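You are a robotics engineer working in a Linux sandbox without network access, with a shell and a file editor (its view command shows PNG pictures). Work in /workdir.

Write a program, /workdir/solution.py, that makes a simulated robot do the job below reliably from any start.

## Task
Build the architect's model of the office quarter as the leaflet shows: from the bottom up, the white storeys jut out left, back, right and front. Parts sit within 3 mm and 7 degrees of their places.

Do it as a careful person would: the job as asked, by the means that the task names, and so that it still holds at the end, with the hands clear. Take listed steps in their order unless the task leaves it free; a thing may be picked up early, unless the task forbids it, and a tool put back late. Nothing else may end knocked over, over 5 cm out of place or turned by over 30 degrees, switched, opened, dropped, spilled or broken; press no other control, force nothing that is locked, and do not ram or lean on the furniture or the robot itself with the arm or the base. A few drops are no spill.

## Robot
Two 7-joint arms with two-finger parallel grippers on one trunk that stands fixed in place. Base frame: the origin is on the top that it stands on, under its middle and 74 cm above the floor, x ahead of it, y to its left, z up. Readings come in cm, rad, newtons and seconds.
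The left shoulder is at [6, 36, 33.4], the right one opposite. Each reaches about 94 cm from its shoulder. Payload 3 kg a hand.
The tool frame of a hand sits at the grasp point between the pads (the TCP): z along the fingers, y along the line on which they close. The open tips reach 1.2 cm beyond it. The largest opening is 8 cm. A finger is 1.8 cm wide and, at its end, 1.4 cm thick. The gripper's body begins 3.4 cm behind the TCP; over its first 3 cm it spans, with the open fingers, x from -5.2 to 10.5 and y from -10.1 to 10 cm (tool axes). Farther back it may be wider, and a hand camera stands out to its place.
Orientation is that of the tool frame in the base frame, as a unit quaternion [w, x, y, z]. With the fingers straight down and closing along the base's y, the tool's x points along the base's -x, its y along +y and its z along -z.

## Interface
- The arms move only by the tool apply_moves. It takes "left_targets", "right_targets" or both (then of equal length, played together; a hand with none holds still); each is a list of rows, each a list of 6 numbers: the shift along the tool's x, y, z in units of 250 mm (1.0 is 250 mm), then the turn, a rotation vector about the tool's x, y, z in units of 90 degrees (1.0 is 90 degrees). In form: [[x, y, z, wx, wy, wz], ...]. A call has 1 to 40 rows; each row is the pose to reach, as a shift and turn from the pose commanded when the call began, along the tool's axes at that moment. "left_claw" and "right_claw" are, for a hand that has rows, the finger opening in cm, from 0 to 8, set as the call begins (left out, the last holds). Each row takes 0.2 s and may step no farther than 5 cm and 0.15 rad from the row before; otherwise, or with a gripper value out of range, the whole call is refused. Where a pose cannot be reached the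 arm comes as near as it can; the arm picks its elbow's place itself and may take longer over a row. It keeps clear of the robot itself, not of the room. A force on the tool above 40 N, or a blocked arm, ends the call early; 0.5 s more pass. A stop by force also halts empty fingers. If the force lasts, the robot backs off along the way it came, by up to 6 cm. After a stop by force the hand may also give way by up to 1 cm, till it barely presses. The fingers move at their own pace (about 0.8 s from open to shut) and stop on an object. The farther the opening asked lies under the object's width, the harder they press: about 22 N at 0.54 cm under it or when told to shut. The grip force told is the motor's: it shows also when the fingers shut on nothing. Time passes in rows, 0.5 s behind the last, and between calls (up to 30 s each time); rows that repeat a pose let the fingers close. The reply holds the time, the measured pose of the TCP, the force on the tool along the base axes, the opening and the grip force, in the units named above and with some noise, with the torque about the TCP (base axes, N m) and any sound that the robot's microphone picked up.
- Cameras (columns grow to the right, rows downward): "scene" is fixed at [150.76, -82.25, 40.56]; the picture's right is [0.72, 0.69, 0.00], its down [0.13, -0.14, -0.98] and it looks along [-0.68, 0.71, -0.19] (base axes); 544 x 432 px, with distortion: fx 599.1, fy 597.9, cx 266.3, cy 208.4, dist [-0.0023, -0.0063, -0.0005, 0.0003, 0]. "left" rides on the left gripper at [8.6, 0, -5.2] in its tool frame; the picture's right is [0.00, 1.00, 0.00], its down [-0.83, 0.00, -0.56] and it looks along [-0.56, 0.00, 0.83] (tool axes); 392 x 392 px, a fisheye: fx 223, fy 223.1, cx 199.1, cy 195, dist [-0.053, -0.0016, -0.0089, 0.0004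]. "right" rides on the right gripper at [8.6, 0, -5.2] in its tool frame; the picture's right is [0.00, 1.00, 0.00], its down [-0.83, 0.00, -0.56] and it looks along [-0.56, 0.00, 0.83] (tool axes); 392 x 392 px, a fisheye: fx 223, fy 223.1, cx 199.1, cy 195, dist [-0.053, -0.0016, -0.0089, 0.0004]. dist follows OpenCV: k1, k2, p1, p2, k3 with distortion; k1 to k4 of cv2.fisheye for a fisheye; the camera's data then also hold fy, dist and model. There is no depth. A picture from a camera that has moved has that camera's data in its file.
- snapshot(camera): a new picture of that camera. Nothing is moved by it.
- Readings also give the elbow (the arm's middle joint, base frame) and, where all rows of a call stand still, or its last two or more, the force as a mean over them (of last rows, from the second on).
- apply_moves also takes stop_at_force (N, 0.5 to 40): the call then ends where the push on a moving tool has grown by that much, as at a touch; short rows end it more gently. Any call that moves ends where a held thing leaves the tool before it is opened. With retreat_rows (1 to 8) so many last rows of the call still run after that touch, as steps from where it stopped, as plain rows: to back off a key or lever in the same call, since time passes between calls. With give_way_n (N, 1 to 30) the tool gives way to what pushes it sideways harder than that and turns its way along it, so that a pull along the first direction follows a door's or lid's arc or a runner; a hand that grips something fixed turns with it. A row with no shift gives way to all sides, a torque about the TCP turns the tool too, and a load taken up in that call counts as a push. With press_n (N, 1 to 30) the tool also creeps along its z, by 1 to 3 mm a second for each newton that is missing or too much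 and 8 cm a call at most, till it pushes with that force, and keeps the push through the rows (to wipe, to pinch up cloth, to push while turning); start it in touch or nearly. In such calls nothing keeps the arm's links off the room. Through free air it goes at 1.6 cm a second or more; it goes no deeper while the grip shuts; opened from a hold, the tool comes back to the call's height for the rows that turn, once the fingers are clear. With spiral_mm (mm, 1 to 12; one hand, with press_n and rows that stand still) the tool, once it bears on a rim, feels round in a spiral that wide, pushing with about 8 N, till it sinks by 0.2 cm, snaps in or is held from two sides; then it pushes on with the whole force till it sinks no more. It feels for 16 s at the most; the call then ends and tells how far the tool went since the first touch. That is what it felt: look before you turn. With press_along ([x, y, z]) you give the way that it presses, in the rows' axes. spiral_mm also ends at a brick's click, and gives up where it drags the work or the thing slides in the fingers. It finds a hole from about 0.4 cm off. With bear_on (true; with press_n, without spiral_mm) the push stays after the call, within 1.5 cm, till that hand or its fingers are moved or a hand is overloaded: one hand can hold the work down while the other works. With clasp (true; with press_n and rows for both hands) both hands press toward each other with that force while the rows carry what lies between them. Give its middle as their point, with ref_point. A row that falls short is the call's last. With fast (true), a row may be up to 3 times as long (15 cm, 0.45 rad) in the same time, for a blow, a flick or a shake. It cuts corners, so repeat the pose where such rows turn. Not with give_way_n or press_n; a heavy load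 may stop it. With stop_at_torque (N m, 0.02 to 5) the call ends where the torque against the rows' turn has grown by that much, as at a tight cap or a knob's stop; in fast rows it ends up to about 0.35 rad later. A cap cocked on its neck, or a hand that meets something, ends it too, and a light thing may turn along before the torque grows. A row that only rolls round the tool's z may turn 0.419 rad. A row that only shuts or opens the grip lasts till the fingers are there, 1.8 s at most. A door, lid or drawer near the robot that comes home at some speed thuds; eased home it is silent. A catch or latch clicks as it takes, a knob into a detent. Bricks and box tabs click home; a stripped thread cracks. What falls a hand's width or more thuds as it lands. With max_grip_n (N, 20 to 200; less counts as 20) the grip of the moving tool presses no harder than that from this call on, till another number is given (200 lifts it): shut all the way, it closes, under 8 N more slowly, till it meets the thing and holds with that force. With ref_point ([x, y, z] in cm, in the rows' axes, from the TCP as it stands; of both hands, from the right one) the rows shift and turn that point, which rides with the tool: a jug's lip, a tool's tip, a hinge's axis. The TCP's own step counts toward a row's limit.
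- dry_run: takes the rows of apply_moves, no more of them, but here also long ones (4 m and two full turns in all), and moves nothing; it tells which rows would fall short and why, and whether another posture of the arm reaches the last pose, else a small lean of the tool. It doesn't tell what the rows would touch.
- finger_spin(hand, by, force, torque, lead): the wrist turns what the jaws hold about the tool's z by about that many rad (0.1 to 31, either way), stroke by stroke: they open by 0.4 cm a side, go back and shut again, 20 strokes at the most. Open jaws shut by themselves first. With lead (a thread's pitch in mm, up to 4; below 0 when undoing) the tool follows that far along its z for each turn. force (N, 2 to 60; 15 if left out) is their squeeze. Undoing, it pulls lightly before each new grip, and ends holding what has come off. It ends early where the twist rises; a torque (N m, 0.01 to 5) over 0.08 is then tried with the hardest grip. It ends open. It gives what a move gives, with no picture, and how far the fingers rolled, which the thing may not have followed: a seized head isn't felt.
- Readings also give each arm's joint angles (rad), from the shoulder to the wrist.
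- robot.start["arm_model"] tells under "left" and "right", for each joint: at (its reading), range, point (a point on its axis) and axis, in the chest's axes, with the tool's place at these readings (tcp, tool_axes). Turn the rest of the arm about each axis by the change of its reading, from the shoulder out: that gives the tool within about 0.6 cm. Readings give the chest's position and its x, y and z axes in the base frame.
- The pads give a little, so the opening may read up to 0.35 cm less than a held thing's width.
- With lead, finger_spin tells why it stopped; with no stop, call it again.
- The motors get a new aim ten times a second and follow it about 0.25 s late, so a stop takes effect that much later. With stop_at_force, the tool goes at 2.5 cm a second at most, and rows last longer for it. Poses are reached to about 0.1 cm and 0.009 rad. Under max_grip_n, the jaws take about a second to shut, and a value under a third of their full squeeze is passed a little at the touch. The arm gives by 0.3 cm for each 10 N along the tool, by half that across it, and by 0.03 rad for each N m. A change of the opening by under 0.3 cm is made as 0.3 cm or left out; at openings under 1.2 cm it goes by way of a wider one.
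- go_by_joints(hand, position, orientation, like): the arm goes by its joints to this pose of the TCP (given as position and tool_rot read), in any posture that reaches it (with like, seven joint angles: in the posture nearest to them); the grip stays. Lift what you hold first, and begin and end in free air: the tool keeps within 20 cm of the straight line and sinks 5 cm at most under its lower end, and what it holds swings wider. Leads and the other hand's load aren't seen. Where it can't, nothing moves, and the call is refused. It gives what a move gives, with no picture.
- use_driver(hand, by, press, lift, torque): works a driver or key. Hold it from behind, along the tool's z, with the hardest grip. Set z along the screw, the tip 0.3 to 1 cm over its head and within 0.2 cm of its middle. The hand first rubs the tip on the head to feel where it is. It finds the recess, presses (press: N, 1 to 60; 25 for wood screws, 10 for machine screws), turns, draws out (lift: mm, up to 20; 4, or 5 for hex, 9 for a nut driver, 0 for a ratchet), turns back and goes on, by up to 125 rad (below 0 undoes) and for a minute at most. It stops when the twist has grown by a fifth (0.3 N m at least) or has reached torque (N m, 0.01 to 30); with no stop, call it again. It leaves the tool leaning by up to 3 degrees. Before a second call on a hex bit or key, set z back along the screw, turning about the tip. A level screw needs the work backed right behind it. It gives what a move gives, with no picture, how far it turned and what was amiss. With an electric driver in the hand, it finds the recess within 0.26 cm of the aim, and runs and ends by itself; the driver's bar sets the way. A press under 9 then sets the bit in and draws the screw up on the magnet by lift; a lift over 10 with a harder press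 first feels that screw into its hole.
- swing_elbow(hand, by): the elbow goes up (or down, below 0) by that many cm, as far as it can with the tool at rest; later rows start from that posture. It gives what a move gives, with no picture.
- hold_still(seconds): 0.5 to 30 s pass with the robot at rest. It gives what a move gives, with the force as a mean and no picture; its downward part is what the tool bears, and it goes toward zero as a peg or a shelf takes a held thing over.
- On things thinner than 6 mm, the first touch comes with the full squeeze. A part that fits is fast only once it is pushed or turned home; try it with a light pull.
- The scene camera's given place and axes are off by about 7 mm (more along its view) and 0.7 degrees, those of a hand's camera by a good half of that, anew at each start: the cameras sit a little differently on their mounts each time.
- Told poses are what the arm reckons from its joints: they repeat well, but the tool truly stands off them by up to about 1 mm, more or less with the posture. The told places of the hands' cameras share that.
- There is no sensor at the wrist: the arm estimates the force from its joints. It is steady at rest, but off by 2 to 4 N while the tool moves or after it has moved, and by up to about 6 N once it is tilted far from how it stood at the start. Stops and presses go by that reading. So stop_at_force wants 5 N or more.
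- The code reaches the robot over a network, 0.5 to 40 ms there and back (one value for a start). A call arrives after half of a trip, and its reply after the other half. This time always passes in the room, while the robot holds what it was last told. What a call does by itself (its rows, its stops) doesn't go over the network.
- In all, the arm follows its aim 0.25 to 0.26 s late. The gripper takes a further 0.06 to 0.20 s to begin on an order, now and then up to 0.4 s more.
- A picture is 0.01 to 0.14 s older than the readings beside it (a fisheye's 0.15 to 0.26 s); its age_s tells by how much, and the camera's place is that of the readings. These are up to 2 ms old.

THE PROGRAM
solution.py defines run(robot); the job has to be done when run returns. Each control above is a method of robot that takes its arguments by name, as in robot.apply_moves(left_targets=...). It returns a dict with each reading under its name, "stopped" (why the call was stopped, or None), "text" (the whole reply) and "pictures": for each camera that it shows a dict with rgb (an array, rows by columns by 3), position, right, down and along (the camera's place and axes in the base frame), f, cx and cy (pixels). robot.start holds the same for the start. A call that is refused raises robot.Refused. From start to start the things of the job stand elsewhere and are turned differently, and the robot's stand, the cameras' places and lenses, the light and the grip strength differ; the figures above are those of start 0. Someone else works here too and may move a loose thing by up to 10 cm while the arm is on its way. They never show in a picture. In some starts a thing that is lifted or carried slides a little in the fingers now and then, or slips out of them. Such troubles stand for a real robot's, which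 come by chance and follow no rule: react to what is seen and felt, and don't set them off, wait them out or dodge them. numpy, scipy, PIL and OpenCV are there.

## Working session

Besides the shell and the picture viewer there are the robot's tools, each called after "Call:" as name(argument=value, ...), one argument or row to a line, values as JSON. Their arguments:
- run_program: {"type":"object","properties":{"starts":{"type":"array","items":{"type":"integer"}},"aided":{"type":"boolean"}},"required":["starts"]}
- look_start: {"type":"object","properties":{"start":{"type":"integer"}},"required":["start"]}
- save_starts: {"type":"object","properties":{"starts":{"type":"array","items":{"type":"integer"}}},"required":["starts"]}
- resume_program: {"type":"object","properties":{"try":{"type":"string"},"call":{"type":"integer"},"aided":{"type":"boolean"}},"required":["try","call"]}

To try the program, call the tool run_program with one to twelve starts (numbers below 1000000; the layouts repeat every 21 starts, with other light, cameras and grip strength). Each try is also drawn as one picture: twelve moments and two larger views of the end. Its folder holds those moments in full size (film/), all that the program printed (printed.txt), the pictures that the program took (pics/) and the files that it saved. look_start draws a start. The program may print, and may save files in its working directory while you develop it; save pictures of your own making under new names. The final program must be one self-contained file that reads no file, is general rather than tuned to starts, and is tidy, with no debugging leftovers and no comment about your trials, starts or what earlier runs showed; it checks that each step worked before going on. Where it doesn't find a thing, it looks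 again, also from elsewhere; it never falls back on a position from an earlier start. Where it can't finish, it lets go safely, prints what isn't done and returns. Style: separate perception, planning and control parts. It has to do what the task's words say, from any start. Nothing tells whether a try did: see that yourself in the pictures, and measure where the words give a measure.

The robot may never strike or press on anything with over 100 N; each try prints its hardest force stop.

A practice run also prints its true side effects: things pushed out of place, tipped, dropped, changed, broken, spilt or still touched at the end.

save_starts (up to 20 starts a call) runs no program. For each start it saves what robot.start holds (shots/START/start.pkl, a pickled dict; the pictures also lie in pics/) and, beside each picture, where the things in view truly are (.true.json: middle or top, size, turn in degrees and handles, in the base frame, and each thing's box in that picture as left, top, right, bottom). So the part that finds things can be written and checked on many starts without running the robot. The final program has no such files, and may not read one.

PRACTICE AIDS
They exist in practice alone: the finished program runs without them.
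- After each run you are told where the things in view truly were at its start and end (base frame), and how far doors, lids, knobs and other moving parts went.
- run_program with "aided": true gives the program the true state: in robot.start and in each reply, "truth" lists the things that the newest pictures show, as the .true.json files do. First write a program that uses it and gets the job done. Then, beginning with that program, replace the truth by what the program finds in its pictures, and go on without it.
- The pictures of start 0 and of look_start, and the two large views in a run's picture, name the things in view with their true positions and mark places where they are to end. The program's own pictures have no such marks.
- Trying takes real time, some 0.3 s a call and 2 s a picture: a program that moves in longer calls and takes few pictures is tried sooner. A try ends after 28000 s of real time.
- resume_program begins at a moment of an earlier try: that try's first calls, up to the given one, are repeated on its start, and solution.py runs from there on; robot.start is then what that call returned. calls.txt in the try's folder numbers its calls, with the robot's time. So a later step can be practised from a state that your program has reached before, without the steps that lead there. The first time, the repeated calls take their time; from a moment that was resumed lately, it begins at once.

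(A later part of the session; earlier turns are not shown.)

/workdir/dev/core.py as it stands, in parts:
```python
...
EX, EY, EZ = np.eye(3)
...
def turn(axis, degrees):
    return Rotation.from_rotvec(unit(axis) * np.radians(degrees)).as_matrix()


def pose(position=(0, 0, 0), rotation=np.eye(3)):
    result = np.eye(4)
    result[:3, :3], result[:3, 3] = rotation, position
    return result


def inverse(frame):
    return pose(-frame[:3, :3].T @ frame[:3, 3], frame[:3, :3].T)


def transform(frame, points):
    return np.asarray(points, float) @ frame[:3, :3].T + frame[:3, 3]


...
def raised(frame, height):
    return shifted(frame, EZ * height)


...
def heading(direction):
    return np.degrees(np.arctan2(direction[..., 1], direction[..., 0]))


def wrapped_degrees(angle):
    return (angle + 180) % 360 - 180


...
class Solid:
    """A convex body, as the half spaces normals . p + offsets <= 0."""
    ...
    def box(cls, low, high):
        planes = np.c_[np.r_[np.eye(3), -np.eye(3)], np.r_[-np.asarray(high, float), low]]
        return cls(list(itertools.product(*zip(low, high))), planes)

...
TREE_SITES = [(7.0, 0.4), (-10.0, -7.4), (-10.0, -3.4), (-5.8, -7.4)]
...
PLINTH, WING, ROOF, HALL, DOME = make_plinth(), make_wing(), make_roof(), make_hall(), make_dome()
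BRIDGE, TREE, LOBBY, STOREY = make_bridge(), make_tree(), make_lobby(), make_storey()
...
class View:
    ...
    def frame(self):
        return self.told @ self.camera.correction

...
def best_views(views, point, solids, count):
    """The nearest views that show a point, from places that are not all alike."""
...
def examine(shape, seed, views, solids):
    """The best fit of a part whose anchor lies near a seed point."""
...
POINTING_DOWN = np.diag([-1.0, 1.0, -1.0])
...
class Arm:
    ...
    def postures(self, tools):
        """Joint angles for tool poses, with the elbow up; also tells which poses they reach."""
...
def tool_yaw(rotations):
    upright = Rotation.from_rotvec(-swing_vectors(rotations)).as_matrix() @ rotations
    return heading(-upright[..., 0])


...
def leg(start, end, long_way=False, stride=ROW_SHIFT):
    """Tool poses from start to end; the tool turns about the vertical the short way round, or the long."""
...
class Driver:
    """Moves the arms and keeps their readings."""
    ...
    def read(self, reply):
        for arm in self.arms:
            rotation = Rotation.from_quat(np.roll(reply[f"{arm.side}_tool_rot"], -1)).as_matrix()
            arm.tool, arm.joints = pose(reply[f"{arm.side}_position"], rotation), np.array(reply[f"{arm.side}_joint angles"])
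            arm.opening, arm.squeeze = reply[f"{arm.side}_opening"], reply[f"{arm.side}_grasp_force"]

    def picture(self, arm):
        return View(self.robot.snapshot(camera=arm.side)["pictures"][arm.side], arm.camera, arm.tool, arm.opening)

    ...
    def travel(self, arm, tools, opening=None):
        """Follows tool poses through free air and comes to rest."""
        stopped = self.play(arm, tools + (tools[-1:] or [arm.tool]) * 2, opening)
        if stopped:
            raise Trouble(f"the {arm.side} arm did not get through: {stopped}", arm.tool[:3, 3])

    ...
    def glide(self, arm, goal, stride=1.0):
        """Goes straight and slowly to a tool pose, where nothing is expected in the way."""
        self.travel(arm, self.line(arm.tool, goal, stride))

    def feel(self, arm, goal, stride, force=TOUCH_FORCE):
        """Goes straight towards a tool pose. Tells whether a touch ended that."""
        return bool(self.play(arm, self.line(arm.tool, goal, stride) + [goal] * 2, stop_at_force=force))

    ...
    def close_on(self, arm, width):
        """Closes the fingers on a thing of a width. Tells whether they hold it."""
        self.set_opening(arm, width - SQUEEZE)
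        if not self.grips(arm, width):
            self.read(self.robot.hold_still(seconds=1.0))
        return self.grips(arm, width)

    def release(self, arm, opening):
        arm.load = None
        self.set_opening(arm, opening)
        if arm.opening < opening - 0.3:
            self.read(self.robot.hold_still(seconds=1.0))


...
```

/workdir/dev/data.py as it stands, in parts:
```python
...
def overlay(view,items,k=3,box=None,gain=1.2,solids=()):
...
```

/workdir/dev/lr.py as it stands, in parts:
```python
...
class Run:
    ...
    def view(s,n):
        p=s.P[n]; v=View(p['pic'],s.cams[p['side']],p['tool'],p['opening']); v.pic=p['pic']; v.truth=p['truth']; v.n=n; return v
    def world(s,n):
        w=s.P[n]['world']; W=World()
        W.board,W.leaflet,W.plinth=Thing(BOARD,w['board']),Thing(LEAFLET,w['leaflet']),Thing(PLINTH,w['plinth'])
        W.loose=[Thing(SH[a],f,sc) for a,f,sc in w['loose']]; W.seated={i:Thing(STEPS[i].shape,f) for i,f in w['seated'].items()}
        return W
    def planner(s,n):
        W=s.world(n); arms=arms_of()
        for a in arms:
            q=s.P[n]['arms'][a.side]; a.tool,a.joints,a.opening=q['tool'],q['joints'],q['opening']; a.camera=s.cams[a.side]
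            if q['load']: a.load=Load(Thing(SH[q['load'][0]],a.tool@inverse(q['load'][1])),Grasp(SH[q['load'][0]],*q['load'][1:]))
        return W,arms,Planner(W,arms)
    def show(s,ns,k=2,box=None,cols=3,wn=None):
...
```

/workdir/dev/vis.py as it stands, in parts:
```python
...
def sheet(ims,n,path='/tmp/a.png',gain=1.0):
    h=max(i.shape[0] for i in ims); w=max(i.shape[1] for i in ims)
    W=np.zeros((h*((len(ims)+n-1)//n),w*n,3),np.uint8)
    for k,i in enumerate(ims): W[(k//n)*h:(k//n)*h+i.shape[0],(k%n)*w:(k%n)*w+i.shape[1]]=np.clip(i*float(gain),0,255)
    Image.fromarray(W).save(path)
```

```bash
cd /workdir && sed -n 1,56p runs/009_start0/log.txt | grep -A9 "find spire\|find tree" | cut -c1-170; echo; sed -n 1,212p runs/009_start1/log.txt | grep -v "  track \(wing\|solar\|round\|dome\|lobby\|storey\|footb\)\|plinth True\|closed True\|feel False left to go.*] $\|stopped in row" | cut -c1-190
```

```text
[407 c64 p28] find tree 7.4s 
      0.64 [ 55.55 -24.65   0.01] lean 0.0 yaw 98.7 truth d [ 0.05 -0.05  0.01] tilt 0/0.0 dyaw 0.0 
      0.58 [69.99 11.54  0.  ] lean 0.0 yaw -48.1 truth far 
      0.48 [70.33 13.21  1.07] lean 88.5 yaw 165.6 truth far 
      0.47 [65.1  11.93 -0.09] lean 47.3 yaw 79.6 truth far
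[408 c64 p28] find lobby block 1.2s 
      0.56 [65.92 -5.84  0.9 ] lean 0.0 yaw 24.6 truth d [ 0.02 -0.04 -0.05] tilt 0/0.0 dyaw -0.4
[409 c64 p28] find round hall 1.1s 
      0.70 [65.81 33.43  0.91] lean 0.0 yaw -6.4 truth d [ 0.01 -0.07 -0.04] tilt 0/0.0 dyaw 0.0
[415 c64 p28] find storey 5.9s 
--
[437 c64 p28] find spire 21.8s 
      0.49 [69.92  3.74  0.01] lean 0.0 yaw 5.6 truth d [ 0.02 -0.06  0.01] tilt 0/0.0 dyaw 0.0 
      0.28 [72.11 13.01  0.92] lean 95.7 yaw 168.3 truth far 
      0.27 [ 37.23 -16.77   1.04] lean 49.5 yaw 13.1 truth far 
      0.26 [69.93 10.35  3.37] lean 74.9 yaw -5.9 truth far
[854 c93 p40] look_closer 
      0.40 [69.92  3.73  0.  ] lean 0.0 yaw 5.4 truth d [ 0.02 -0.07  0.  ] tilt 0/0.0 dyaw -0.0
[854 c93 p40] ==== step 0 lower wing floor
[855 c93 p40] PLAN wing floor cost 2.5 seats True 1.1s
      pick left c0.8 tcp [57.04 47.14  2.64] lean 0 yaw -65 w4.4 o6.2 hold [0.   0.   1.73]

[50 c8 p2] scan plinth 0.39 [49.46 13.18  0.93] lean 0.0 yaw 90.0 3.7s
[53 c8 p2] scan board 0.30 [53.98 12.67  0.06] lean 0.0 yaw 90.0 1.7s
[55 c8 p2] scan leaflet 0.43 [32.78 19.07  0.66] lean 30.0 yaw 87.0 1.2s
[279 c57 p25] calibrated [48.98 12.82  0.91] lean 0.0 yaw 89.8 [array([ 0.17, -0.15, -1.08, -0.28,  0.17, -0.14]), array([-0.39, -0.39,  0.06,  0.19,  0.07,  0.08])]
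[279 c57 p25] layout [53.47 12.4   0.07] lean 0.1 yaw 89.9 [32.26 18.81  0.62] lean 29.7 yaw 87.1
[282 c57 p25] find wing floor 2.6s 
      0.53 [65.7  45.84  0.92] lean 0.0 yaw 80.9 truth d [ 0.    0.04 -0.03] tilt 0/0.0 dyaw -0.1 
      0.50 [57.29 43.35  0.92] lean 0.0 yaw 86.0 truth d [-0.01  0.05 -0.03] tilt 0/0.0 dyaw 0.0
[283 c57 p25] find solar roof 1.2s 
      0.63 [48.1  47.54  1.04] lean 0.3 yaw 62.5 truth d [0.01 0.04 0.09] tilt 0/0.3 dyaw -0.5
[284 c57 p25] find dome 0.8s 
      0.64 [70.45 10.32  0.67] lean 15.9 yaw 39.4 truth d [-0.03  0.02  0.01] tilt 15/15.9 dyaw -0.0
[285 c57 p25] find footbridge 1.1s 
      0.48 [40.81 31.78  0.84] lean 3.2 yaw 33.3 truth d [-0.02  0.13 -0.11] tilt 0/3.2 dyaw 0.3
[286 c57 p25] find tower top 0.7s 
      0.49 [ 33.48 -15.65   0.01] lean 0.0 yaw 68.2 truth d [-0.12  0.05  0.01] tilt 0/0.0 dyaw 0.2
[287 c57 p25] find roof garden 1.0s 
      0.62 [46.96 -8.26  0.92] lean 0.0 yaw 73.2 truth d [-0.04  0.04 -0.03] tilt 0/0.0 dyaw 0.2
[291 c57 p25] find tree 3.6s 
      0.58 [49.37 30.26  2.07] lean 88.5 yaw -48.7 truth far 
      0.54 [59.77  6.75  2.  ] lean 88.7 yaw 134.7 truth d [-0.04 -0.01 -0.04] tilt 90/88.7 dyaw -0.0 
      0.52 [70.29 27.    0.01] lean 0.0 yaw -42.6 truth far 
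      0.49 [64.68 22.77  3.54] lean 112.0 yaw -107.1 truth far
[292 c57 p25] find lobby block 1.4s 
      0.59 [64.39 -4.16  0.92] lean 0.0 yaw 90.5 truth d [-0.01  0.04 -0.03] tilt 0/0.0 dyaw -0.5
[293 c57 p25] find round hall 0.9s 
      0.70 [64.99 32.35  0.92] lean 0.0 yaw -1.9 truth d [-0.01  0.05 -0.03] tilt 0/0.0 dyaw -0.0
[300 c57 p25] find storey 7.3s 
      0.57 [ 49.85 -15.99   0.92] lean 0.0 yaw -157.9 truth d [-0.05  0.02 -0.03] tilt 0/0.0 dyaw 0.1 
      0.52 [56.98 -8.37  0.91] lean 0.0 yaw 89.8 truth d [-0.02  0.03 -0.04] tilt 0/0.0 dyaw -0.2 
      0.50 [ 57.47 -17.19   0.91] lean 0.0 yaw -90.2 truth d [-0.04  0.01 -0.04] tilt 0/0.0 dyaw -0.2 
      0.50 [ 67.99 -17.49   0.91] lean 0.0 yaw -136.2 truth d [-0.05  0.01 -0.04] tilt 0/0.0 dyaw -0.2
[328 c57 p25] find spire 27.3s 
      0.45 [60.86  4.8   0.9 ] lean 0.0 yaw -0.7 truth d [-0.04 -0.    0.  ] tilt 0/0.0 dyaw -0.0 
      0.38 [31.68 -1.28  0.98] lean 71.7 yaw 173.6 truth far 
      0.36 [31.24  1.34  1.44] lean 81.6 yaw 164.7 truth far 
      0.36 [31.98  6.67  0.72] lean 90.7 yaw -3.6 truth far
[432 c63 p28] look_closer 
      0.43 [60.92  4.83  0.91] lean 0.0 yaw 5.8 truth d [0.02 0.03 0.01] tilt 0/0.0 dyaw 0.0
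[432 c63 p28] ==== step 0 lower wing floor
[433 c63 p28] PLAN wing floor cost 2.5 seats True 1.1s
      pick left c0.8 tcp [57.29 43.35  2.65] lean 0 yaw 86 w4.4 o6.2 hold [0.   0.   1.73]
      drop left c1.7 tcp [43.01 19.64  4.44] lean 0 yaw -90 w4.4 o6.2 hold [0.   0.   1.73]
[533 c72 p30]   held wing floor score 0.51 moved(tool) [ 0.04  0.02 -0.02] [-0.26  0.28  0.25] truth d [0.05 0.03 0.04] tilt 1/0.7 dyaw -0.2
[555 c74 p30]   feel True left to go [ 0.02  0.01 -0.23] F [ 1.1 -0.3  1.6] load [43.05 19.62  2.74] lean 0.1 yaw 89.7
[571 c77 p31]   confirm lower wing floor True [0.05 0.15]
[571 c77 p31] ==== step 1 upper wing floor
[571 c77 p31] PLAN wing floor cost 2.5 seats True 0.4s
      pick left c0.9 tcp [65.72 45.8   2.65] lean 0 yaw 81 w4.4 o6.2 hold [0.   0.   1.73]
      drop left c1.5 tcp [43.08 19.6   6.47] lean 0 yaw -90 w4.4 o6.2 hold [0.   0.   1.73]
[705 c87 p33]   held wing floor score 0.46 moved(tool) [ 0.02  0.01 -0.04] [0.19 0.05 0.32] truth d [-0.03  0.02  0.09] tilt 0/0.3 dyaw -0.4
[733 c89 p33]   feel True left to go [-0.03  0.01 -0.23] F [0.  1.1 2.8] load [43.11 19.57  4.74] lean 0.3 yaw 89.7
[748 c92 p34]   confirm upper wing floor True [0.03 0.21]
[748 c92 p34] ==== step 2 solar roof
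[750 c92 p34] PLAN solar roof cost 2.9 seats True 2.2s
      pick left c1.4 tcp [48.08 47.54  2.52] lean 0 yaw 63 w4.4 o6.2 hold [0.   0.   1.48]
      drop left c1.4 tcp [43.09 19.62  8.21] lean 0 yaw -90 w4.4 o6.2 hold [0.   0.   1.48]
[885 c102 p36]   held solar roof score 0.44 moved(tool) [-0.08  0.02  0.06] [-0.04  0.38  0.  ] truth d [-0.02 -0.03  0.1 ] tilt 1/0.6 dyaw -0.2
[911 c104 p36]   feel True left to go [ 0.02  0.04 -0.27] F [ 0.9 -0.5 -0.3] load [43.03 19.55  6.78] lean 0.3 yaw 89.8
[927 c107 p37]   confirm solar roof True [0.05 0.5 ]
[927 c107 p37] ==== step 3 round hall
[928 c107 p37] PLAN round hall cost 1.1 seats True 0.5s
      pick left c0.7 tcp [64.97 32.3   2.36] lean 0 yaw 13 w5.0 o6.8 hold [-0.    0.    1.43]
      drop left c0.5 tcp [54.6  20.61  4.17] lean 0 yaw -15 w5.0 o6.8 hold [-0.    0.    1.43]
[948 c109 p38]   track tree score 0.43 (was 0.52) seen 25 moved [ 0.02  0.02  0.   -0.09  0.22  0.11] truth far
[948 c109 p38]   track tree score 0.38 (was 0.49) seen 51 moved [-0.06  0.02  0.    0.02  0.41  0.55] truth far
[1012 c115 p39]   held round hall score 0.29 moved(tool) [ 0.03  0.01 -0.04] [-0.11  0.13  0.01] truth d [-0.02  0.08  0.11] tilt 1/0.5 dyaw 0.0
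[1042 c117 p39]   feel True left to go [-0.01  0.05 -0.26] F [-0.4  0.7  0.1] load [54.53 20.59  2.78] lean 0.2 yaw -15.2
[1057 c120 p40]   confirm round hall True [0.02 0.17]
[1057 c120 p40] ==== step 4 dome
[1058 c120 p40] PLAN dome cost 2.5 seats True 1.2s
      pick left c2.1 tcp [70.86 10.32  2.09] lean 16 yaw -0 w5.0 o6.8 hold [-0.    0.    1.48]
      drop left c0.4 tcp [54.5  20.62  6.4 ] lean 0 yaw -15 w5.0 o6.8 hold [-0.    0.    1.48]
[1074 c122 p41]   track tree score 0.11 (was 0.54) seen 49 moved [-0.11 -0.01  0.   -0.02  0.02 -0.08] truth d [ 0.15 -0.32 -0.04] tilt 90/88.7 dyaw 0.0
[1074 c122 p41]   track tree score 0.48 (was 0.49) seen 43 moved [ 0.04  0.01  0.    0.57  1.3  -1.32] truth far
[1074 c122 p41]   track spire score 0.40 (was 0.43) seen 40 moved [-0.06 -0.01 -0.   -0.26  0.54  0.  ] truth d [-0.04  0.02  0.01] tilt 0/0.6 dyaw -0.0
[1074 c122 p41] TROUBLE the tree is not where it was [61.56  8.49  2.06]
[1137 c130 p45]   track tree score 0.55 (was 0.49) seen 83 moved [ 0.03 -0.04 -0.   -0.3  -0.3   1.07] truth far
[1137 c130 p45]   track spire score 0.41 (was 0.43) seen 96 moved [ 0.01 -0.03  0.01  0.36 -0.01 -0.  ] truth d [-0.02 -0.01  0.01] tilt 0/0.5 dyaw 0.0
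[1138 c130 p45] find tree 1.1s 
      0.49 [64.81 22.8   3.36] lean 110.2 yaw -93.7 truth far
[1138 c130 p45] ==== step 4 dome
[1139 c130 p45] PLAN dome cost 2.6 seats True 1.1s
      pick left c1.4 tcp [70.73 10.36  2.31] lean 4 yaw -14 w5.0 o6.8 hold [-0.24  0.    1.65]
      drop left c1.2 tcp [54.59 20.9   6.57] lean 15 yaw -105 w5.0 o6.8 hold [-0.24  0.    1.65]
[1170 c132 p46]   track spire score 0.50 (was 0.43) seen 51 moved [-0.02  0.07 -0.    0.25 -0.34 -0.06] truth d [-0.04  0.06  0.01] tilt 0/0.4 dyaw -0.0
[1247 c138 p47]   held dome score 0.36 moved(tool) [-0.02  0.01 -0.02] [-0.06 -0.04  0.  ] truth d [-0.02  0.07  0.03] tilt 0/0.1 dyaw -0.0
[1278 c140 p47]   feel True left to go [-0.02  0.02 -0.28] F [ 0.1  0.3 -1.3] load [54.55 20.57  4.96] lean 0.2 yaw -105.4
[1295 c143 p48]   confirm dome True [0.06 0.27]
[1295 c143 p48] ==== step 5 footbridge
[1296 c143 p48] PLAN footbridge cost 3.4 seats True 1.1s
      pick left c2.3 tcp [42.09 32.44  3.63] lean 16 yaw 34 w2.0 o3.8 hold [-1.39  0.    2.82]
      drop left c1.1 tcp [53.98 11.41  4.71] lean 15 yaw -90 w2.0 o3.8 hold [-1.39  0.    2.82]
[1332 c145 p49]   track tree score 0.02 (was 0.58) seen 48 moved [ 0.01  0.04  0.   -0.   -0.01 -0.36] truth far
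[1332 c145 p49] TROUBLE the tree is not where it was [47.48 28.62  2.14]
[1444 c153 p53] find tree 1.4s 
      0.56 [64.82 22.75  3.25] lean 107.9 yaw -98.1 truth far
[1444 c153 p53] ==== step 5 footbridge
[1445 c153 p53] PLAN footbridge cost 4.0 seats True 0.9s
      pick right c3.3 tcp [43.09 33.1   3.43] lean 3 yaw -147 w2.0 o3.8 hold [2.6  0.   2.63]
      drop right c0.7 tcp [53.96 10.14  4.54] lean 0 yaw 90 w2.0 o3.8 hold [2.6  0.   2.63]
[1595 c162 p57] ==== step 5 footbridge
[1600 c162 p57] PLAN footbridge cost 6.0 seats True 4.8s
      pick left c3.7 tcp [43.41 33.29  3.72] lean 31 yaw 34 w2.0 o3.8 hold [-2.96  0.    2.93]
      drop left c2.3 tcp [53.96  9.79  4.83] lean 30 yaw -90 w2.0 o3.8 hold [-2.96  0.    2.93]
[1816 c171 p59]   held footbridge score 0.65 moved(tool) [ 0.07  0.02 -0.05] [0.32 0.25 0.32] truth d [ 0.03  0.02 -0.01] tilt 0/0.4 dyaw -0.5
[1874 c173 p59]   feel False left to go [-0.    0.04  0.01] F [ 0.2  0.1 -1.2] load [54.01 12.77  1.68] lean 0.4 yaw 90.1
[1900 c176 p60]   confirm footbridge True [0.05 0.34]
[1900 c176 p60] ==== step 6 tree 1
[1901 c176 p60] PLAN tree cost 1.4 seats True 0.2s
      pick left c0.7 tcp [70.29 27.    3.79] lean 0 yaw -13 w2.3 o4.1 hold [-0.    0.    3.78]
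      drop left c0.7 tcp [48.64 19.86  5.4 ] lean 0 yaw -15 w2.3 o4.1 hold [-0.    0.    3.78]
[1930 c178 p61]   track tree score 0.38 (was 0.52) seen 35 moved [-0.03  0.07  0.01  0.16  0.96 -0.06] truth far
[1949 c181 p62]   track tree score 0.40 (was 0.52) seen 75 moved [-0.03  0.    0.02  0.46  1.84 -0.14] truth far
[2037 c187 p63]   held tree score 0.15 moved(tool) [-0.01  0.01 -0.01] [-0.01  0.13  0.  ] truth far
[2067 c189 p63]   feel True left to go [-0.02 -0.   -1.36] F [-0.6 -1.  -0.2] load [48.67 19.81  2.74] lean 0.3 yaw -15.1
[2080 c191 p64]   held tree score 0.07 moved(tool) [-0.03  0.   -0.  ] [0.05 0.18 0.  ] truth far
[2102 c193 p64]   feel True left to go [-0.07  0.02 -1.36] F [-2.5 -0.8  0.3] load [48.69 19.76  2.74] lean 0.2 yaw -15.1
[2115 c195 p65]   held tree score 0.06 moved(tool) [-0.04  0.   -0.  ] [-0.01  0.25  0.  ] truth far
[2144 c197 p65]   feel True left to go [-0.02  0.06 -1.34] F [-1.3 -0.5 -0.5] load [48.82 19.74  2.73] lean 0.2 yaw -15.1
[2217 c200 p65]   feel True left to go [ 0.01  0.11 -0.22] F [-0.3  0.1 -0.8] load [48.7  19.84  1.6 ] lean 0.4 yaw -15.1
[2260 c203 p66]   track tree score 0.35 (was 0.52) seen 29 moved [-0.1   0.02  0.    0.28  0.3   0.03] truth far
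[2260 c203 p66]   confirm tree 1 True [0.06 0.73]
[2260 c203 p66] ==== step 7 tree 2
[2271 c203 p66] PLAN none 2.5s
[2274 c203 p66] PLAN none 2.4s
[2276 c203 p66] PLAN none 2.6s
[2279 c203 p66] PLAN none 2.6s
[2279 c203 p66] PLAN none 19.0s
[2602 c230 p79] ==== step 7 tree 2
[2611 c230 p79] PLAN none 2.4s
[2614 c230 p79] PLAN none 2.5s
[2617 c230 p79] PLAN none 2.8s
[2620 c230 p79] PLAN none 2.9s
[2620 c230 p79] PLAN none 18.0s
[2968 c257 p92] ==== step 7 tree 2
```

```bash
cd /workdir/dev && python3 - <<'E'
from lr import *
r=Run('009_start0')
ims=[]
for n in (71,72,73,77,81,83):
    p=r.P[n]; v=r.view(n); 
    q=[q for q in p['arms'].values() if q['load']][0]; fr=q['tool']@inverse(q['load'][1])
    ims.append(overlay(v,[(TREE,fr)],4,(transform(fr,(0,0,1.5)),55)))
vis.sheet(ims,3)
E
```

```text
Traceback (most recent call last):
  File "<stdin>", line 6, in <module>
IndexError: list index out of range
```

View /tmp/a.png

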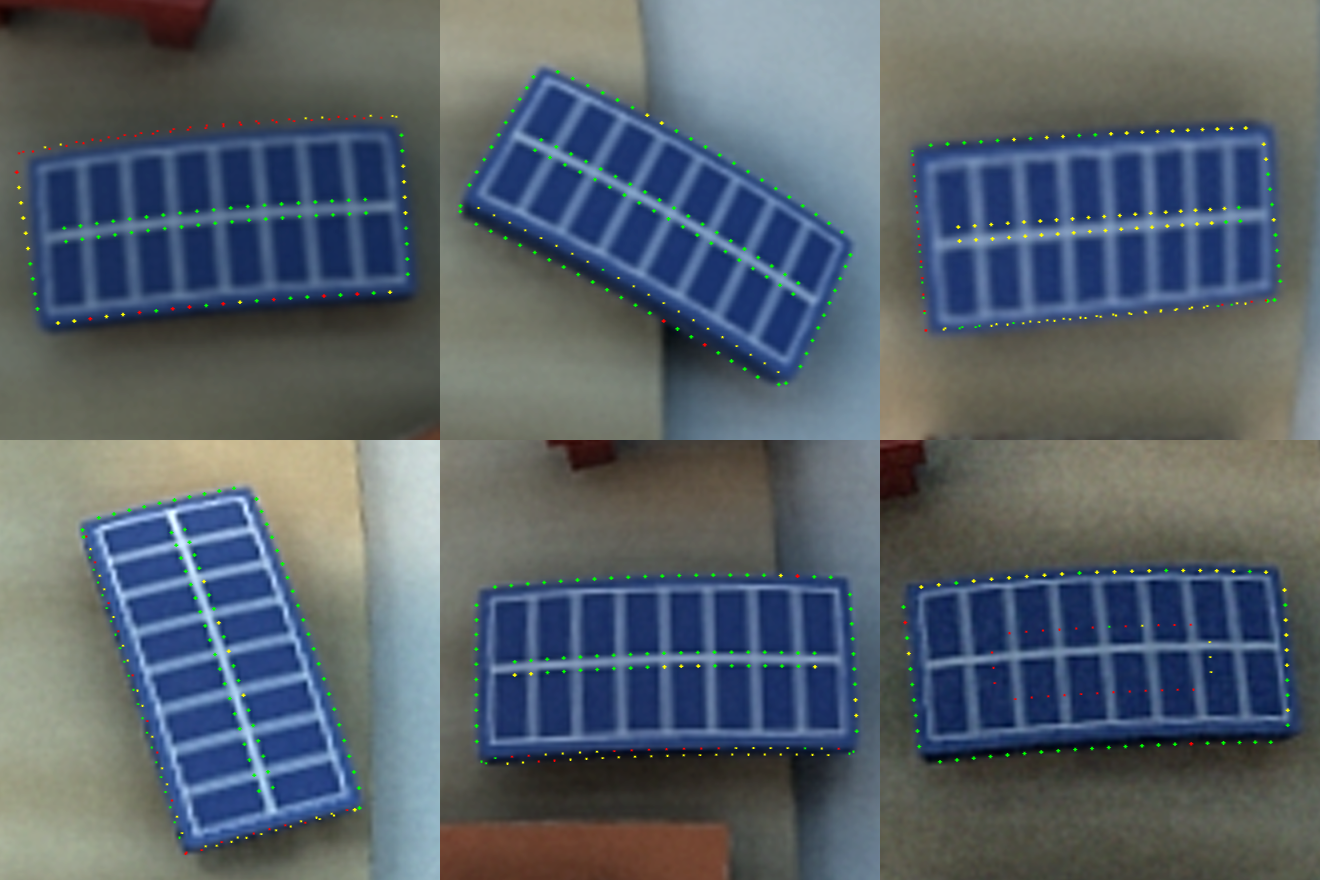

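```bash
cd /workdir/dev && python3 - <<'E'
from lr import *
ims=[]
for d,ns in (('009_start0',(70,71,72,76,80,82)),('009_start1',(62,63,64))):
  r=Run(d)
  for n in ns:
    p=r.P[n]; v=r.view(n); 
    q=[q for q in p['arms'].values() if q['load']][0]; fr=q['tool']@inverse(q['load'][1])
    ims.append(overlay(v,[(TREE,fr),(PLINTH,p['world']['plinth'])],4,(transform(fr,(0,0,1.5)),48),1.6))
vis.sheet(ims,3)
E
```

```text
(no output)
```

View /tmp/a.png

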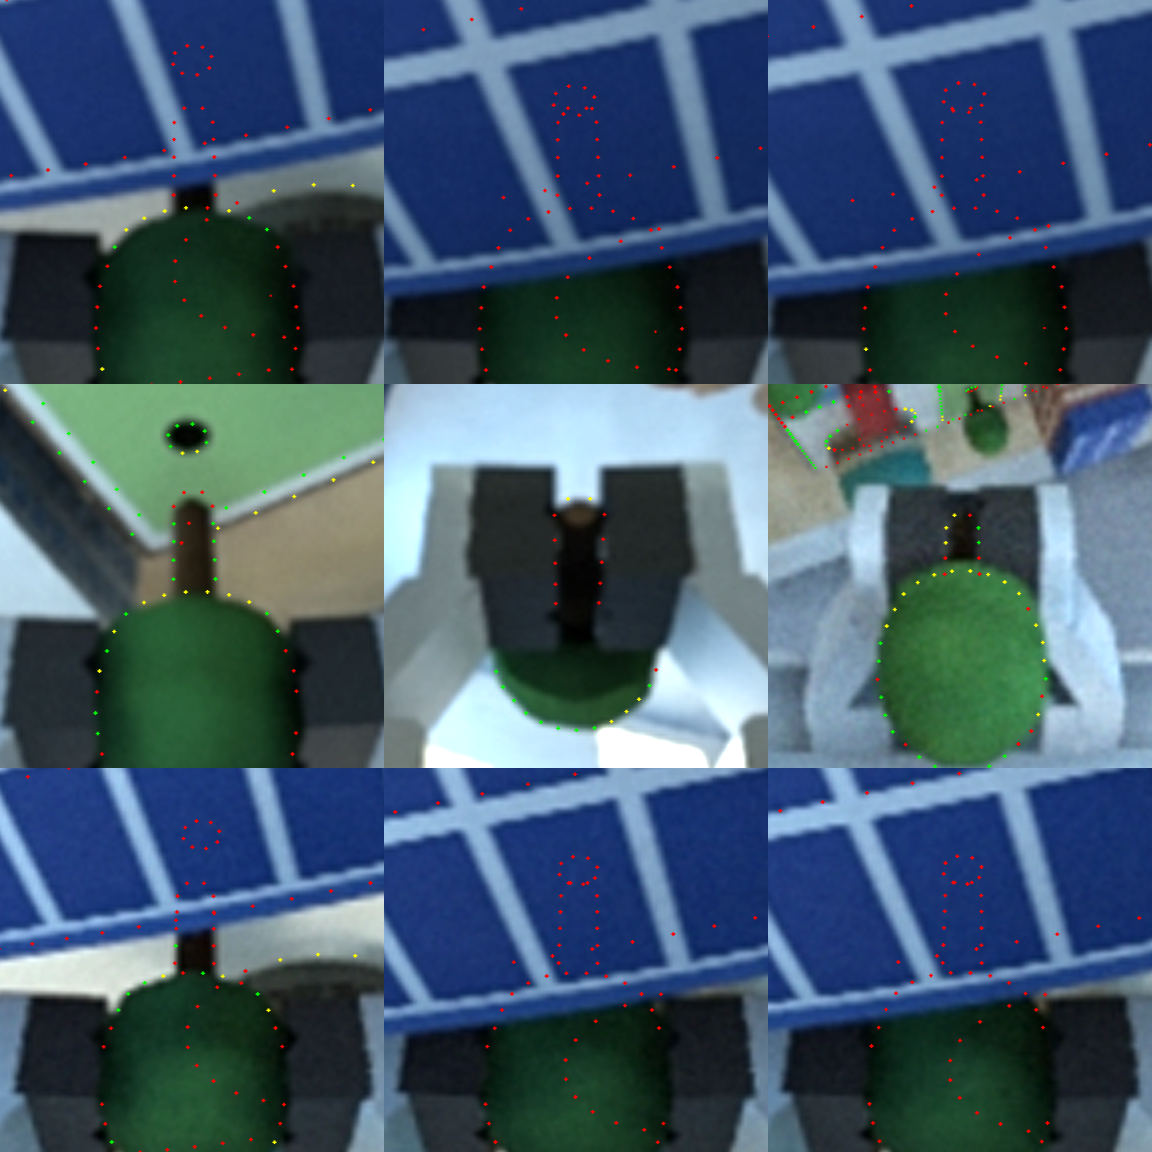

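```bash
cd /workdir/dev && python3 - <<'E'
from lr import *
r=Run('009_start1')
W=r.world(70)
for t in W.loose:
    if t.shape.is_peg: print(t.shape.name,t.centre,t.frame[:3,2],t.score)
V=[r.view(n) for n in range(66,92)]
ims=[]
for c in ((64.8,21,2.5),(61.3,8.8,2),(47.5,28.6,2)):
    for v in best_views(V,np.array(c),[],3):
        ims.append(overlay(v,[(t.shape,t.frame) for t in W.loose],3,(c,65),1.5))
vis.sheet(ims,3)
E
```

```text
tree [62.486 23.243  2.603] [-0.911  0.205 -0.358] 0.48916989300197716
spire [60.855  4.857  3.708] [ 0.003 -0.006  1.   ] 0.43338052246560727
tree [62.518 23.271  2.498] [-0.919  0.19  -0.346] 0.4925181829448846
tree [62.477 23.183  2.482] [-0.936  0.172 -0.307] 0.5566116444495224
```

View /tmp/a.png

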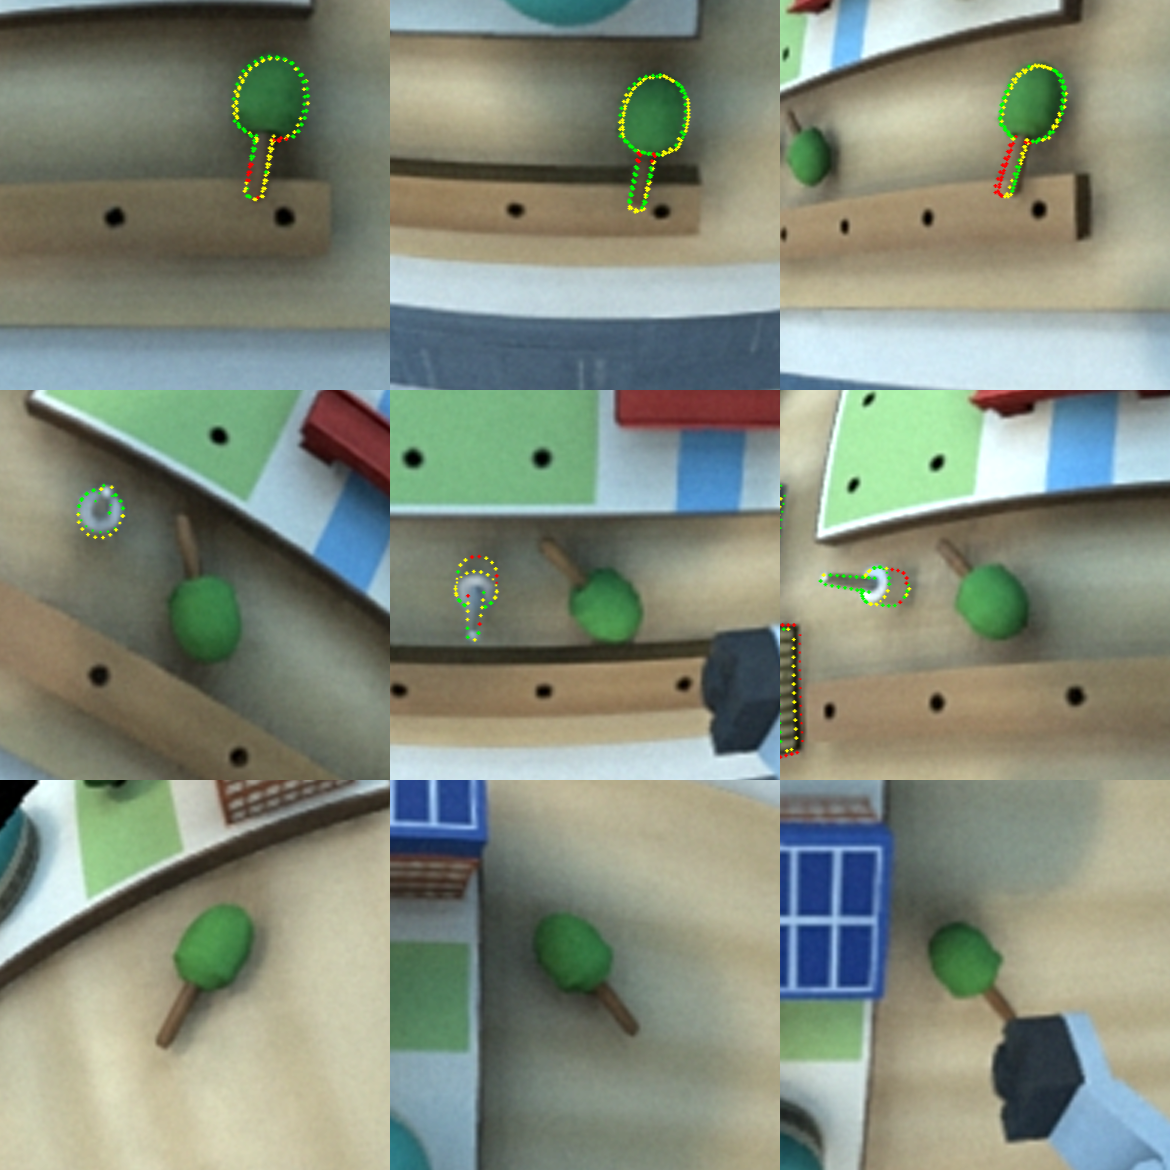

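```bash
cd /workdir
grep -A17 "=== start \(3\|4\|5\|6\|7\|9\) " layouts.txt | grep "start\|tree\|spire\|plinth" | cut -c1-120
cat > dev/exp1.py <<'E'

import pickle, time, traceback
np.set_printoptions(precision=2, suppress=True, linewidth=200)
def run(robot):
    L = open('log.txt', 'w'); t0 = time.time()
    def log(*a): L.write('[%d] ' % (time.time() - t0) + ' '.join(str(x) for x in a) + '\n'); L.flush()
    class Spy:
        start = robot.start; Refused = robot.Refused
        def __getattr__(s, k):
            def f(**kw):
                r = getattr(robot, k)(**kw)
                if k != 'snapshot': s.last = r
                return r
            return f
    R = Spy(); D = Driver(R); left, right = D.arms
    T = robot.start['truth']
    def tr(name, T=None): return [t for t in (T or robot.start['truth']) if name in t['name']][0]
    def snap(arm, name):
        r = robot.snapshot(camera=arm.side); pickle.dump(dict(pic=r['pictures'][arm.side], truth=r['truth'], tool=arm.tool, opening=arm.opening, side=arm.side), open(name + '.pkl', 'wb')); return r['truth']
    def down(p, yaw): return pose(p, turn(EZ, yaw) @ POINTING_DOWN)
    def goto(arm, t, o=None, z=16):
        a, b = raised(arm.tool, max(0, z - arm.tool[2, 3])), raised(t, max(0, z - t[2, 3]))
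        D.travel(arm, leg(arm.tool, a) + leg(a, b) + leg(b, t), o)
    def F(arm): return np.array(R.last[arm.side + '_ft_force'])
    def pegtests(arm, hole, tip):
        """tip: TCP z when the peg touches the top"""
        yaw = tool_yaw(arm.tool[:3, :3])
        goto(arm, down((*hole, tip + 0.4), yaw), z=12)
        for off in ((0.25, 0), (0, 0.25)):
            D.glide(arm, down((*np.add(hole, off), tip + 0.3), yaw), 0.4)
            r = D.feel(arm, down((*np.add(hole, off), tip - 0.6), yaw), 0.15); log('touch', r, arm.tool[:3, 3])
            rep = R.apply_moves(**{arm.side + '_targets': [[0] * 6] * 2}, press_n=10, spiral_mm=4); D.read(rep)
            log('spiral', off, arm.tool[:3, 3], F(arm), rep['time_s'], rep['stopped'], rep['text'][:400].replace('\n', ' | '))
            snap(arm, 'spiral%d' % (off[1] > 0))
            if arm.tool[2, 3] < tip - 0.5: found = arm.tool[:2, 3].copy()
            D.glide(arm, down((*arm.tool[:2, 3], tip + 0.4), yaw), 0.3)
        snap(arm, 'after')
        try: hole = found
        except NameError: pass
        for off in ((0, 0), (0.1, 0), (-0.1, 0), (0, 0.1), (0, -0.1), (0.17, 0), (-0.17, 0), (0, 0.17), (0, -0.17)):
            g = down((*np.add(hole, off), tip + 0.15), yaw)
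            D.glide(arm, g, 0.4); a = arm.tool[:3, 3] - (*hole, tip)
            r = D.feel(arm, raised(g, -0.9), 0.15); b = arm.tool[:3, 3] - (*hole, tip); c = None
            if r:
                r2 = D.feel(arm, raised(arm.tool, -0.9), 0.1, 18); c = (r2, arm.tool[:3, 3] - (*hole, tip), F(arm))
            log('poke', off, 'from', a, r, b, c)
            D.glide(arm, down((*arm.tool[:2, 3], tip + 0.3), yaw), 0.3)
        snap(arm, 'end')
    try:
        key = round(robot.start['left_position'][0], 2)
        P = tr('plinth'); P = pose((*P['centre'][:2], 0.9), turn(EZ, P['yaw']))
        if key == 50.94:
            c = tr('tree')['centre']; goto(right, down((c[0], c[1], 3.78), 10), 4.1); D.close_on(right, 2.3)
            pegtests(right, transform(P, (*TREE_SITES[1], 0))[:2], 2.7 + 3.78)
        elif key == 48.95:
            c = tr('spire')['centre']; goto(right, down((c[0], c[1], 0.9 + 2.5), 90), 2.6); D.close_on(right, 1.4); log('closed', right.opening)
            goto(right, down((50, 0, 14), 10))
            pegtests(right, transform(P, (*TREE_SITES[1], 0))[:2], 2.7 + 2.5)
        elif key == 50.81:
            arm = left
            def st(n): log(n, arm.tool[:3, 3], arm.joints, np.array(R.last['left_elbow']), R.last['time_s'], R.last['stopped'])
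            goto(right, down((50, -42, 30), 0)); goto(arm, down((50, 42, 30), 0)); st('park')
            goto(arm, down((49, 12, 20), -170)); st('plinth')
            D.read(R.swing_elbow(hand='left', by=20)); st('swung'); log(R.last['text'][:300])
            goto(arm, down((70, 45, 20), 0)); st('far')
            D.read(R.swing_elbow(hand='left', by=20)); st('swung')
            goto(arm, down((45, 15, 20), -90)); st('near')
            q = np.roll(Rotation.from_matrix(arm.tool[:3, :3]).as_quat(), 1)
            like = arm.postures(arm.tool[None])[0][0]; log('like', like)
            D.read(R.go_by_joints(hand='left', position=arm.tool[:3, 3].tolist(), orientation=q.tolist(), like=like.tolist())); st('byjoints'); log(R.last['text'][:300])
            g = down((65, 40, 22), 60); like = arm.postures(g[None])[0][0]; log('like', like)
            D.read(R.go_by_joints(hand='left', position=g[:3, 3].tolist(), orientation=np.roll(Rotation.from_matrix(g[:3, :3]).as_quat(), 1).tolist(), like=like.tolist())); st('byjoints far'); log(R.last['text'][:300])
            rng = np.random.default_rng(0)
            for k in range(5):
                g = down((50 + 8 * rng.normal(), 20 + 5 * rng.normal(), 18), 60 * rng.normal())
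                D.travel(arm, leg(arm.tool, g)); e = [arm.tool[:3, 3] - g[:3, 3]]
                for dz in (-0.9, -0.2, 0, 0, -0.5):
                    g = raised(g, dz); D.glide(arm, g, 0.3); e.append(arm.tool[:3, 3] - g[:3, 3])
                log('err', *e)
            for k in range(3):
                D.read(R.hold_still(seconds=0.5)); log('still', arm.tool[:3, 3])
        else:
            t = tr('tree'); c = np.array(t['centre']); log(t); arm = right if c[1] < 12 else left
            goto(arm, down((c[0] - 3, c[1], 16), 0)); TT = snap(arm, 'look'); t = tr('tree', TT); c = np.array(t['centre']); log(t)
            v = D.picture(arm); vs = [v]
            for dx, dy in ((4, 4), (4, -4), (-6, 0)):
                goto(arm, down((c[0] + dx, c[1] + dy, 14), 0), z=14); vs.append(D.picture(arm))
            log('views'); sol = [Solid.box((30, -30, 0), (69.5, 50, 0.9))]
            for kind, ang, w, at, setback in (('end', 90, 5.0, 2.5, 0.2), ('oblique', 35, 2.45, 3.5, 0.2), ('top', 0, 2.15, 3.45, 1.3)):
                r = examine(TREE, c, vs, sol); ax = r.frame[:3, 2]; log(kind, r.score, r.frame[:3, 3], ax)
                p = transform(r.frame, (0, 0, at)); yaw = wrapped_degrees(2 * (heading(ax) + ang)) / 2
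                goto(arm, down(p + (0, 0, 3), yaw), w + 1.0, z=9); D.feel(arm, down(p + (0, 0, 0.33 + setback), yaw), 0.4)
                ok = D.close_on(arm, w); log('closed', ok, arm.opening, arm.squeeze); g = arm.tool
                D.glide(arm, raised(g, 4), 0.6); log('lifted', arm.opening, tr('tree', snap(arm, kind + '_held')))
                D.feel(arm, raised(g, -0.1), 0.3); D.release(arm, w + 1.0); D.glide(arm, raised(g, 8)); c = np.array(tr('tree', snap(arm, kind + '_left'))['centre']); log('left', c)
                vs = [D.picture(arm)]; goto(arm, down((c[0] - 2, c[1] + 4, 12), 0), z=12); vs.append(D.picture(arm))
    except Exception:
        log(traceback.format_exc())
    log('end')
E
cat dev/core.py dev/exp1.py > solution.py; python3 -c "import solution"; grep "model tree" layouts.txt | cat -n | cut -c1-100
```

```text
=== start 3 [46.08, 27.91, 32.0] [64.5, -13.75, 35.39] [143.02 -71.95  55.06] 599.1
   site plinth [49.4, 12.7, 2.2] [24.0, 19.0, 2.5] 90.0 0 [0.9, 3.4] 
   spire [68.4, 22.1, 3.7] [1.4, 1.4, 5.6] 168.0 0 [0.9, 6.5] 
   model tree [64.6, -1.1, 2.0] [2.3, 2.3, 5.0] 54.0 90 [0.6, 3.4] 
=== start 4 [44.39, 34.09, 35.51] [52.13, -7.78, 32.78] [103.72 -96.81  39.77] 599.1
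   site plinth [47.4, 16.1, 2.2] [24.0, 19.0, 2.5] 89.0 0 [0.9, 3.4] 
   spire [67.1, 13.3, 3.7] [1.4, 1.4, 5.6] -156.0 0 [0.9, 6.5] 
   model tree [67.1, 8.2, 2.0] [2.3, 2.3, 5.0] 169.0 90 [0.6, 3.4] 
=== start 5 [51.66, 38.76, 26.73] [59.21, -15.12, 35.67] [  95.29 -103.14   39.19] 599.1
   site plinth [48.4, 12.1, 2.2] [24.0, 19.0, 2.5] 89.0 0 [0.9, 3.4] 
   spire [69.6, 22.1, 2.8] [1.4, 1.4, 5.6] -43.0 0 [0.0, 5.6] 
   model tree [67.4, -1.9, 2.0] [2.3, 2.3, 5.0] 102.0 90 [0.6, 3.4] 
=== start 6 [49.88, 46.83, 27.73] [54.58, -9.43, 26.74] [ 119.51 -129.94   67.83] 599.1
   site plinth [49.0, 12.8, 2.2] [24.0, 19.0, 2.5] 90.0 0 [0.9, 3.4] 
   spire [63.2, 13.6, 3.7] [1.4, 1.4, 5.6] 176.0 0 [0.9, 6.5] 
   model tree [70.4, 17.8, 2.5] [2.3, 2.3, 5.0] 82.0 0 [0.0, 5.0] 
=== start 7 [59.11, 36.48, 26.31] [56.7, -18.8, 32.43] [116.9  -57.46  36.72] 501.4
   site plinth [49.0, 12.8, 2.2] [24.0, 19.0, 2.5] 90.0 0 [0.9, 3.4] 
   spire [71.9, 7.3, 0.6] [1.4, 1.4, 5.6] -103.0 104 [-1.0, 2.2] 
   model tree [68.0, 17.3, 2.3] [2.3, 2.3, 5.0] 132.0 101 [0.2, 4.4] 
=== start 8 [38.06, 55.34, 28.81] [56.16, 1.65, 32.57] [ 90.39 -60.42  42.25] 513.3
=== start 9 [50.13, 36.93, 35.59] [54.34, -13.28, 29.02] [ 97.01 -63.06  47.89] 511.5
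   site plinth [49.2, 8.1, 2.2] [24.0, 19.0, 2.5] 88.0 0 [0.9, 3.4] 
   spire [63.0, 5.7, 3.7] [1.4, 1.4, 5.6] 40.0 0 [0.9, 6.5] 
   model tree [73.7, -0.9, 1.1] [2.3, 2.3, 5.0] 90.0 90 [-0.3, 2.5] 
=== start 10 [51.14, 34.83, 28.28] [60.53, -11.14, 26.92] [128.9  -84.29  41.99] 599.1
     1	   model tree [55.5, -24.6, 2.5] [2.3, 2.3, 5.0] -163.0 0 [0.0, 5.0] 
     2	   model tree [61.6, 8.5, 2.1] [2.3, 2.3, 5.0] 133.0 90 [0.9, 3.2] 
     3	   model tree [62.2, 2.8, 2.3] [2.3, 2.3, 5.0] -77.0 101 [0.7, 3.9] 
     4	   model tree [64.6, -1.1, 2.0] [2.3, 2.3, 5.0] 54.0 90 [0.6, 3.4] 
     5	   model tree [67.1, 8.2, 2.0] [2.3, 2.3, 5.0] 169.0 90 [0.6, 3.4] 
     6	   model tree [67.4, -1.9, 2.0] [2.3, 2.3, 5.0] 102.0 90 [0.6, 3.4] 
     7	   model tree [70.4, 17.8, 2.5] [2.3, 2.3, 5.0] 82.0 0 [0.0, 5.0] 
     8	   model tree [68.0, 17.3, 2.3] [2.3, 2.3, 5.0] 132.0 101 [0.2, 4.4] 
     9	   model tree [57.0, 12.5, 2.1] [2.3, 2.3, 5.0] 173.0 90 [0.9, 3.2] 
    10	   model tree [73.7, -0.9, 1.1] [2.3, 2.3, 5.0] 90.0 90 [-0.3, 2.5] 
    11	   model tree [68.2, -0.4, 2.0] [2.3, 2.3, 5.0] 131.0 90 [0.6, 3.4] 
    12	   model tree [62.4, 6.1, 2.0] [2.3, 2.3, 5.0] -140.0 90 [0.6, 3.4] 
    13	   model tree [61.3, 5.0, 2.2] [2.3, 2.3, 5.0] -99.0 98 [0.5, 4.0] 
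    14	   model tree [68.7, 1.6, 2.0] [2.3, 2.3, 5.0] -6.0 90 [0.6, 3.4] 
    15	   model tree [68.2, 0.5, 2.0] [2.3, 2.3, 5.0] 33.0 90 [0.6, 3.4] 
    16	   model tree [68.2, -2.5, 2.1] [2.3, 2.3, 5.0] 166.0 90 [0.9, 3.2] 
    17	   model tree [62.3, 4.1, 2.3] [2.3, 2.3, 5.0] -134.0 101 [0.4, 4.2] 
    18	   model tree [68.2, -0.8, 2.1] [2.3, 2.3, 5.0] -16.0 90 [0.9, 3.2] 
    19	   model tree [70.5, 6.6, 2.5] [2.3, 2.3, 5.0] 174.0 0 [0.0, 5.0] 
    20	   model tree [69.2, 3.4, 2.0] [2.3, 2.3, 5.0] -69.0 90 [0.6, 3.4] 
```

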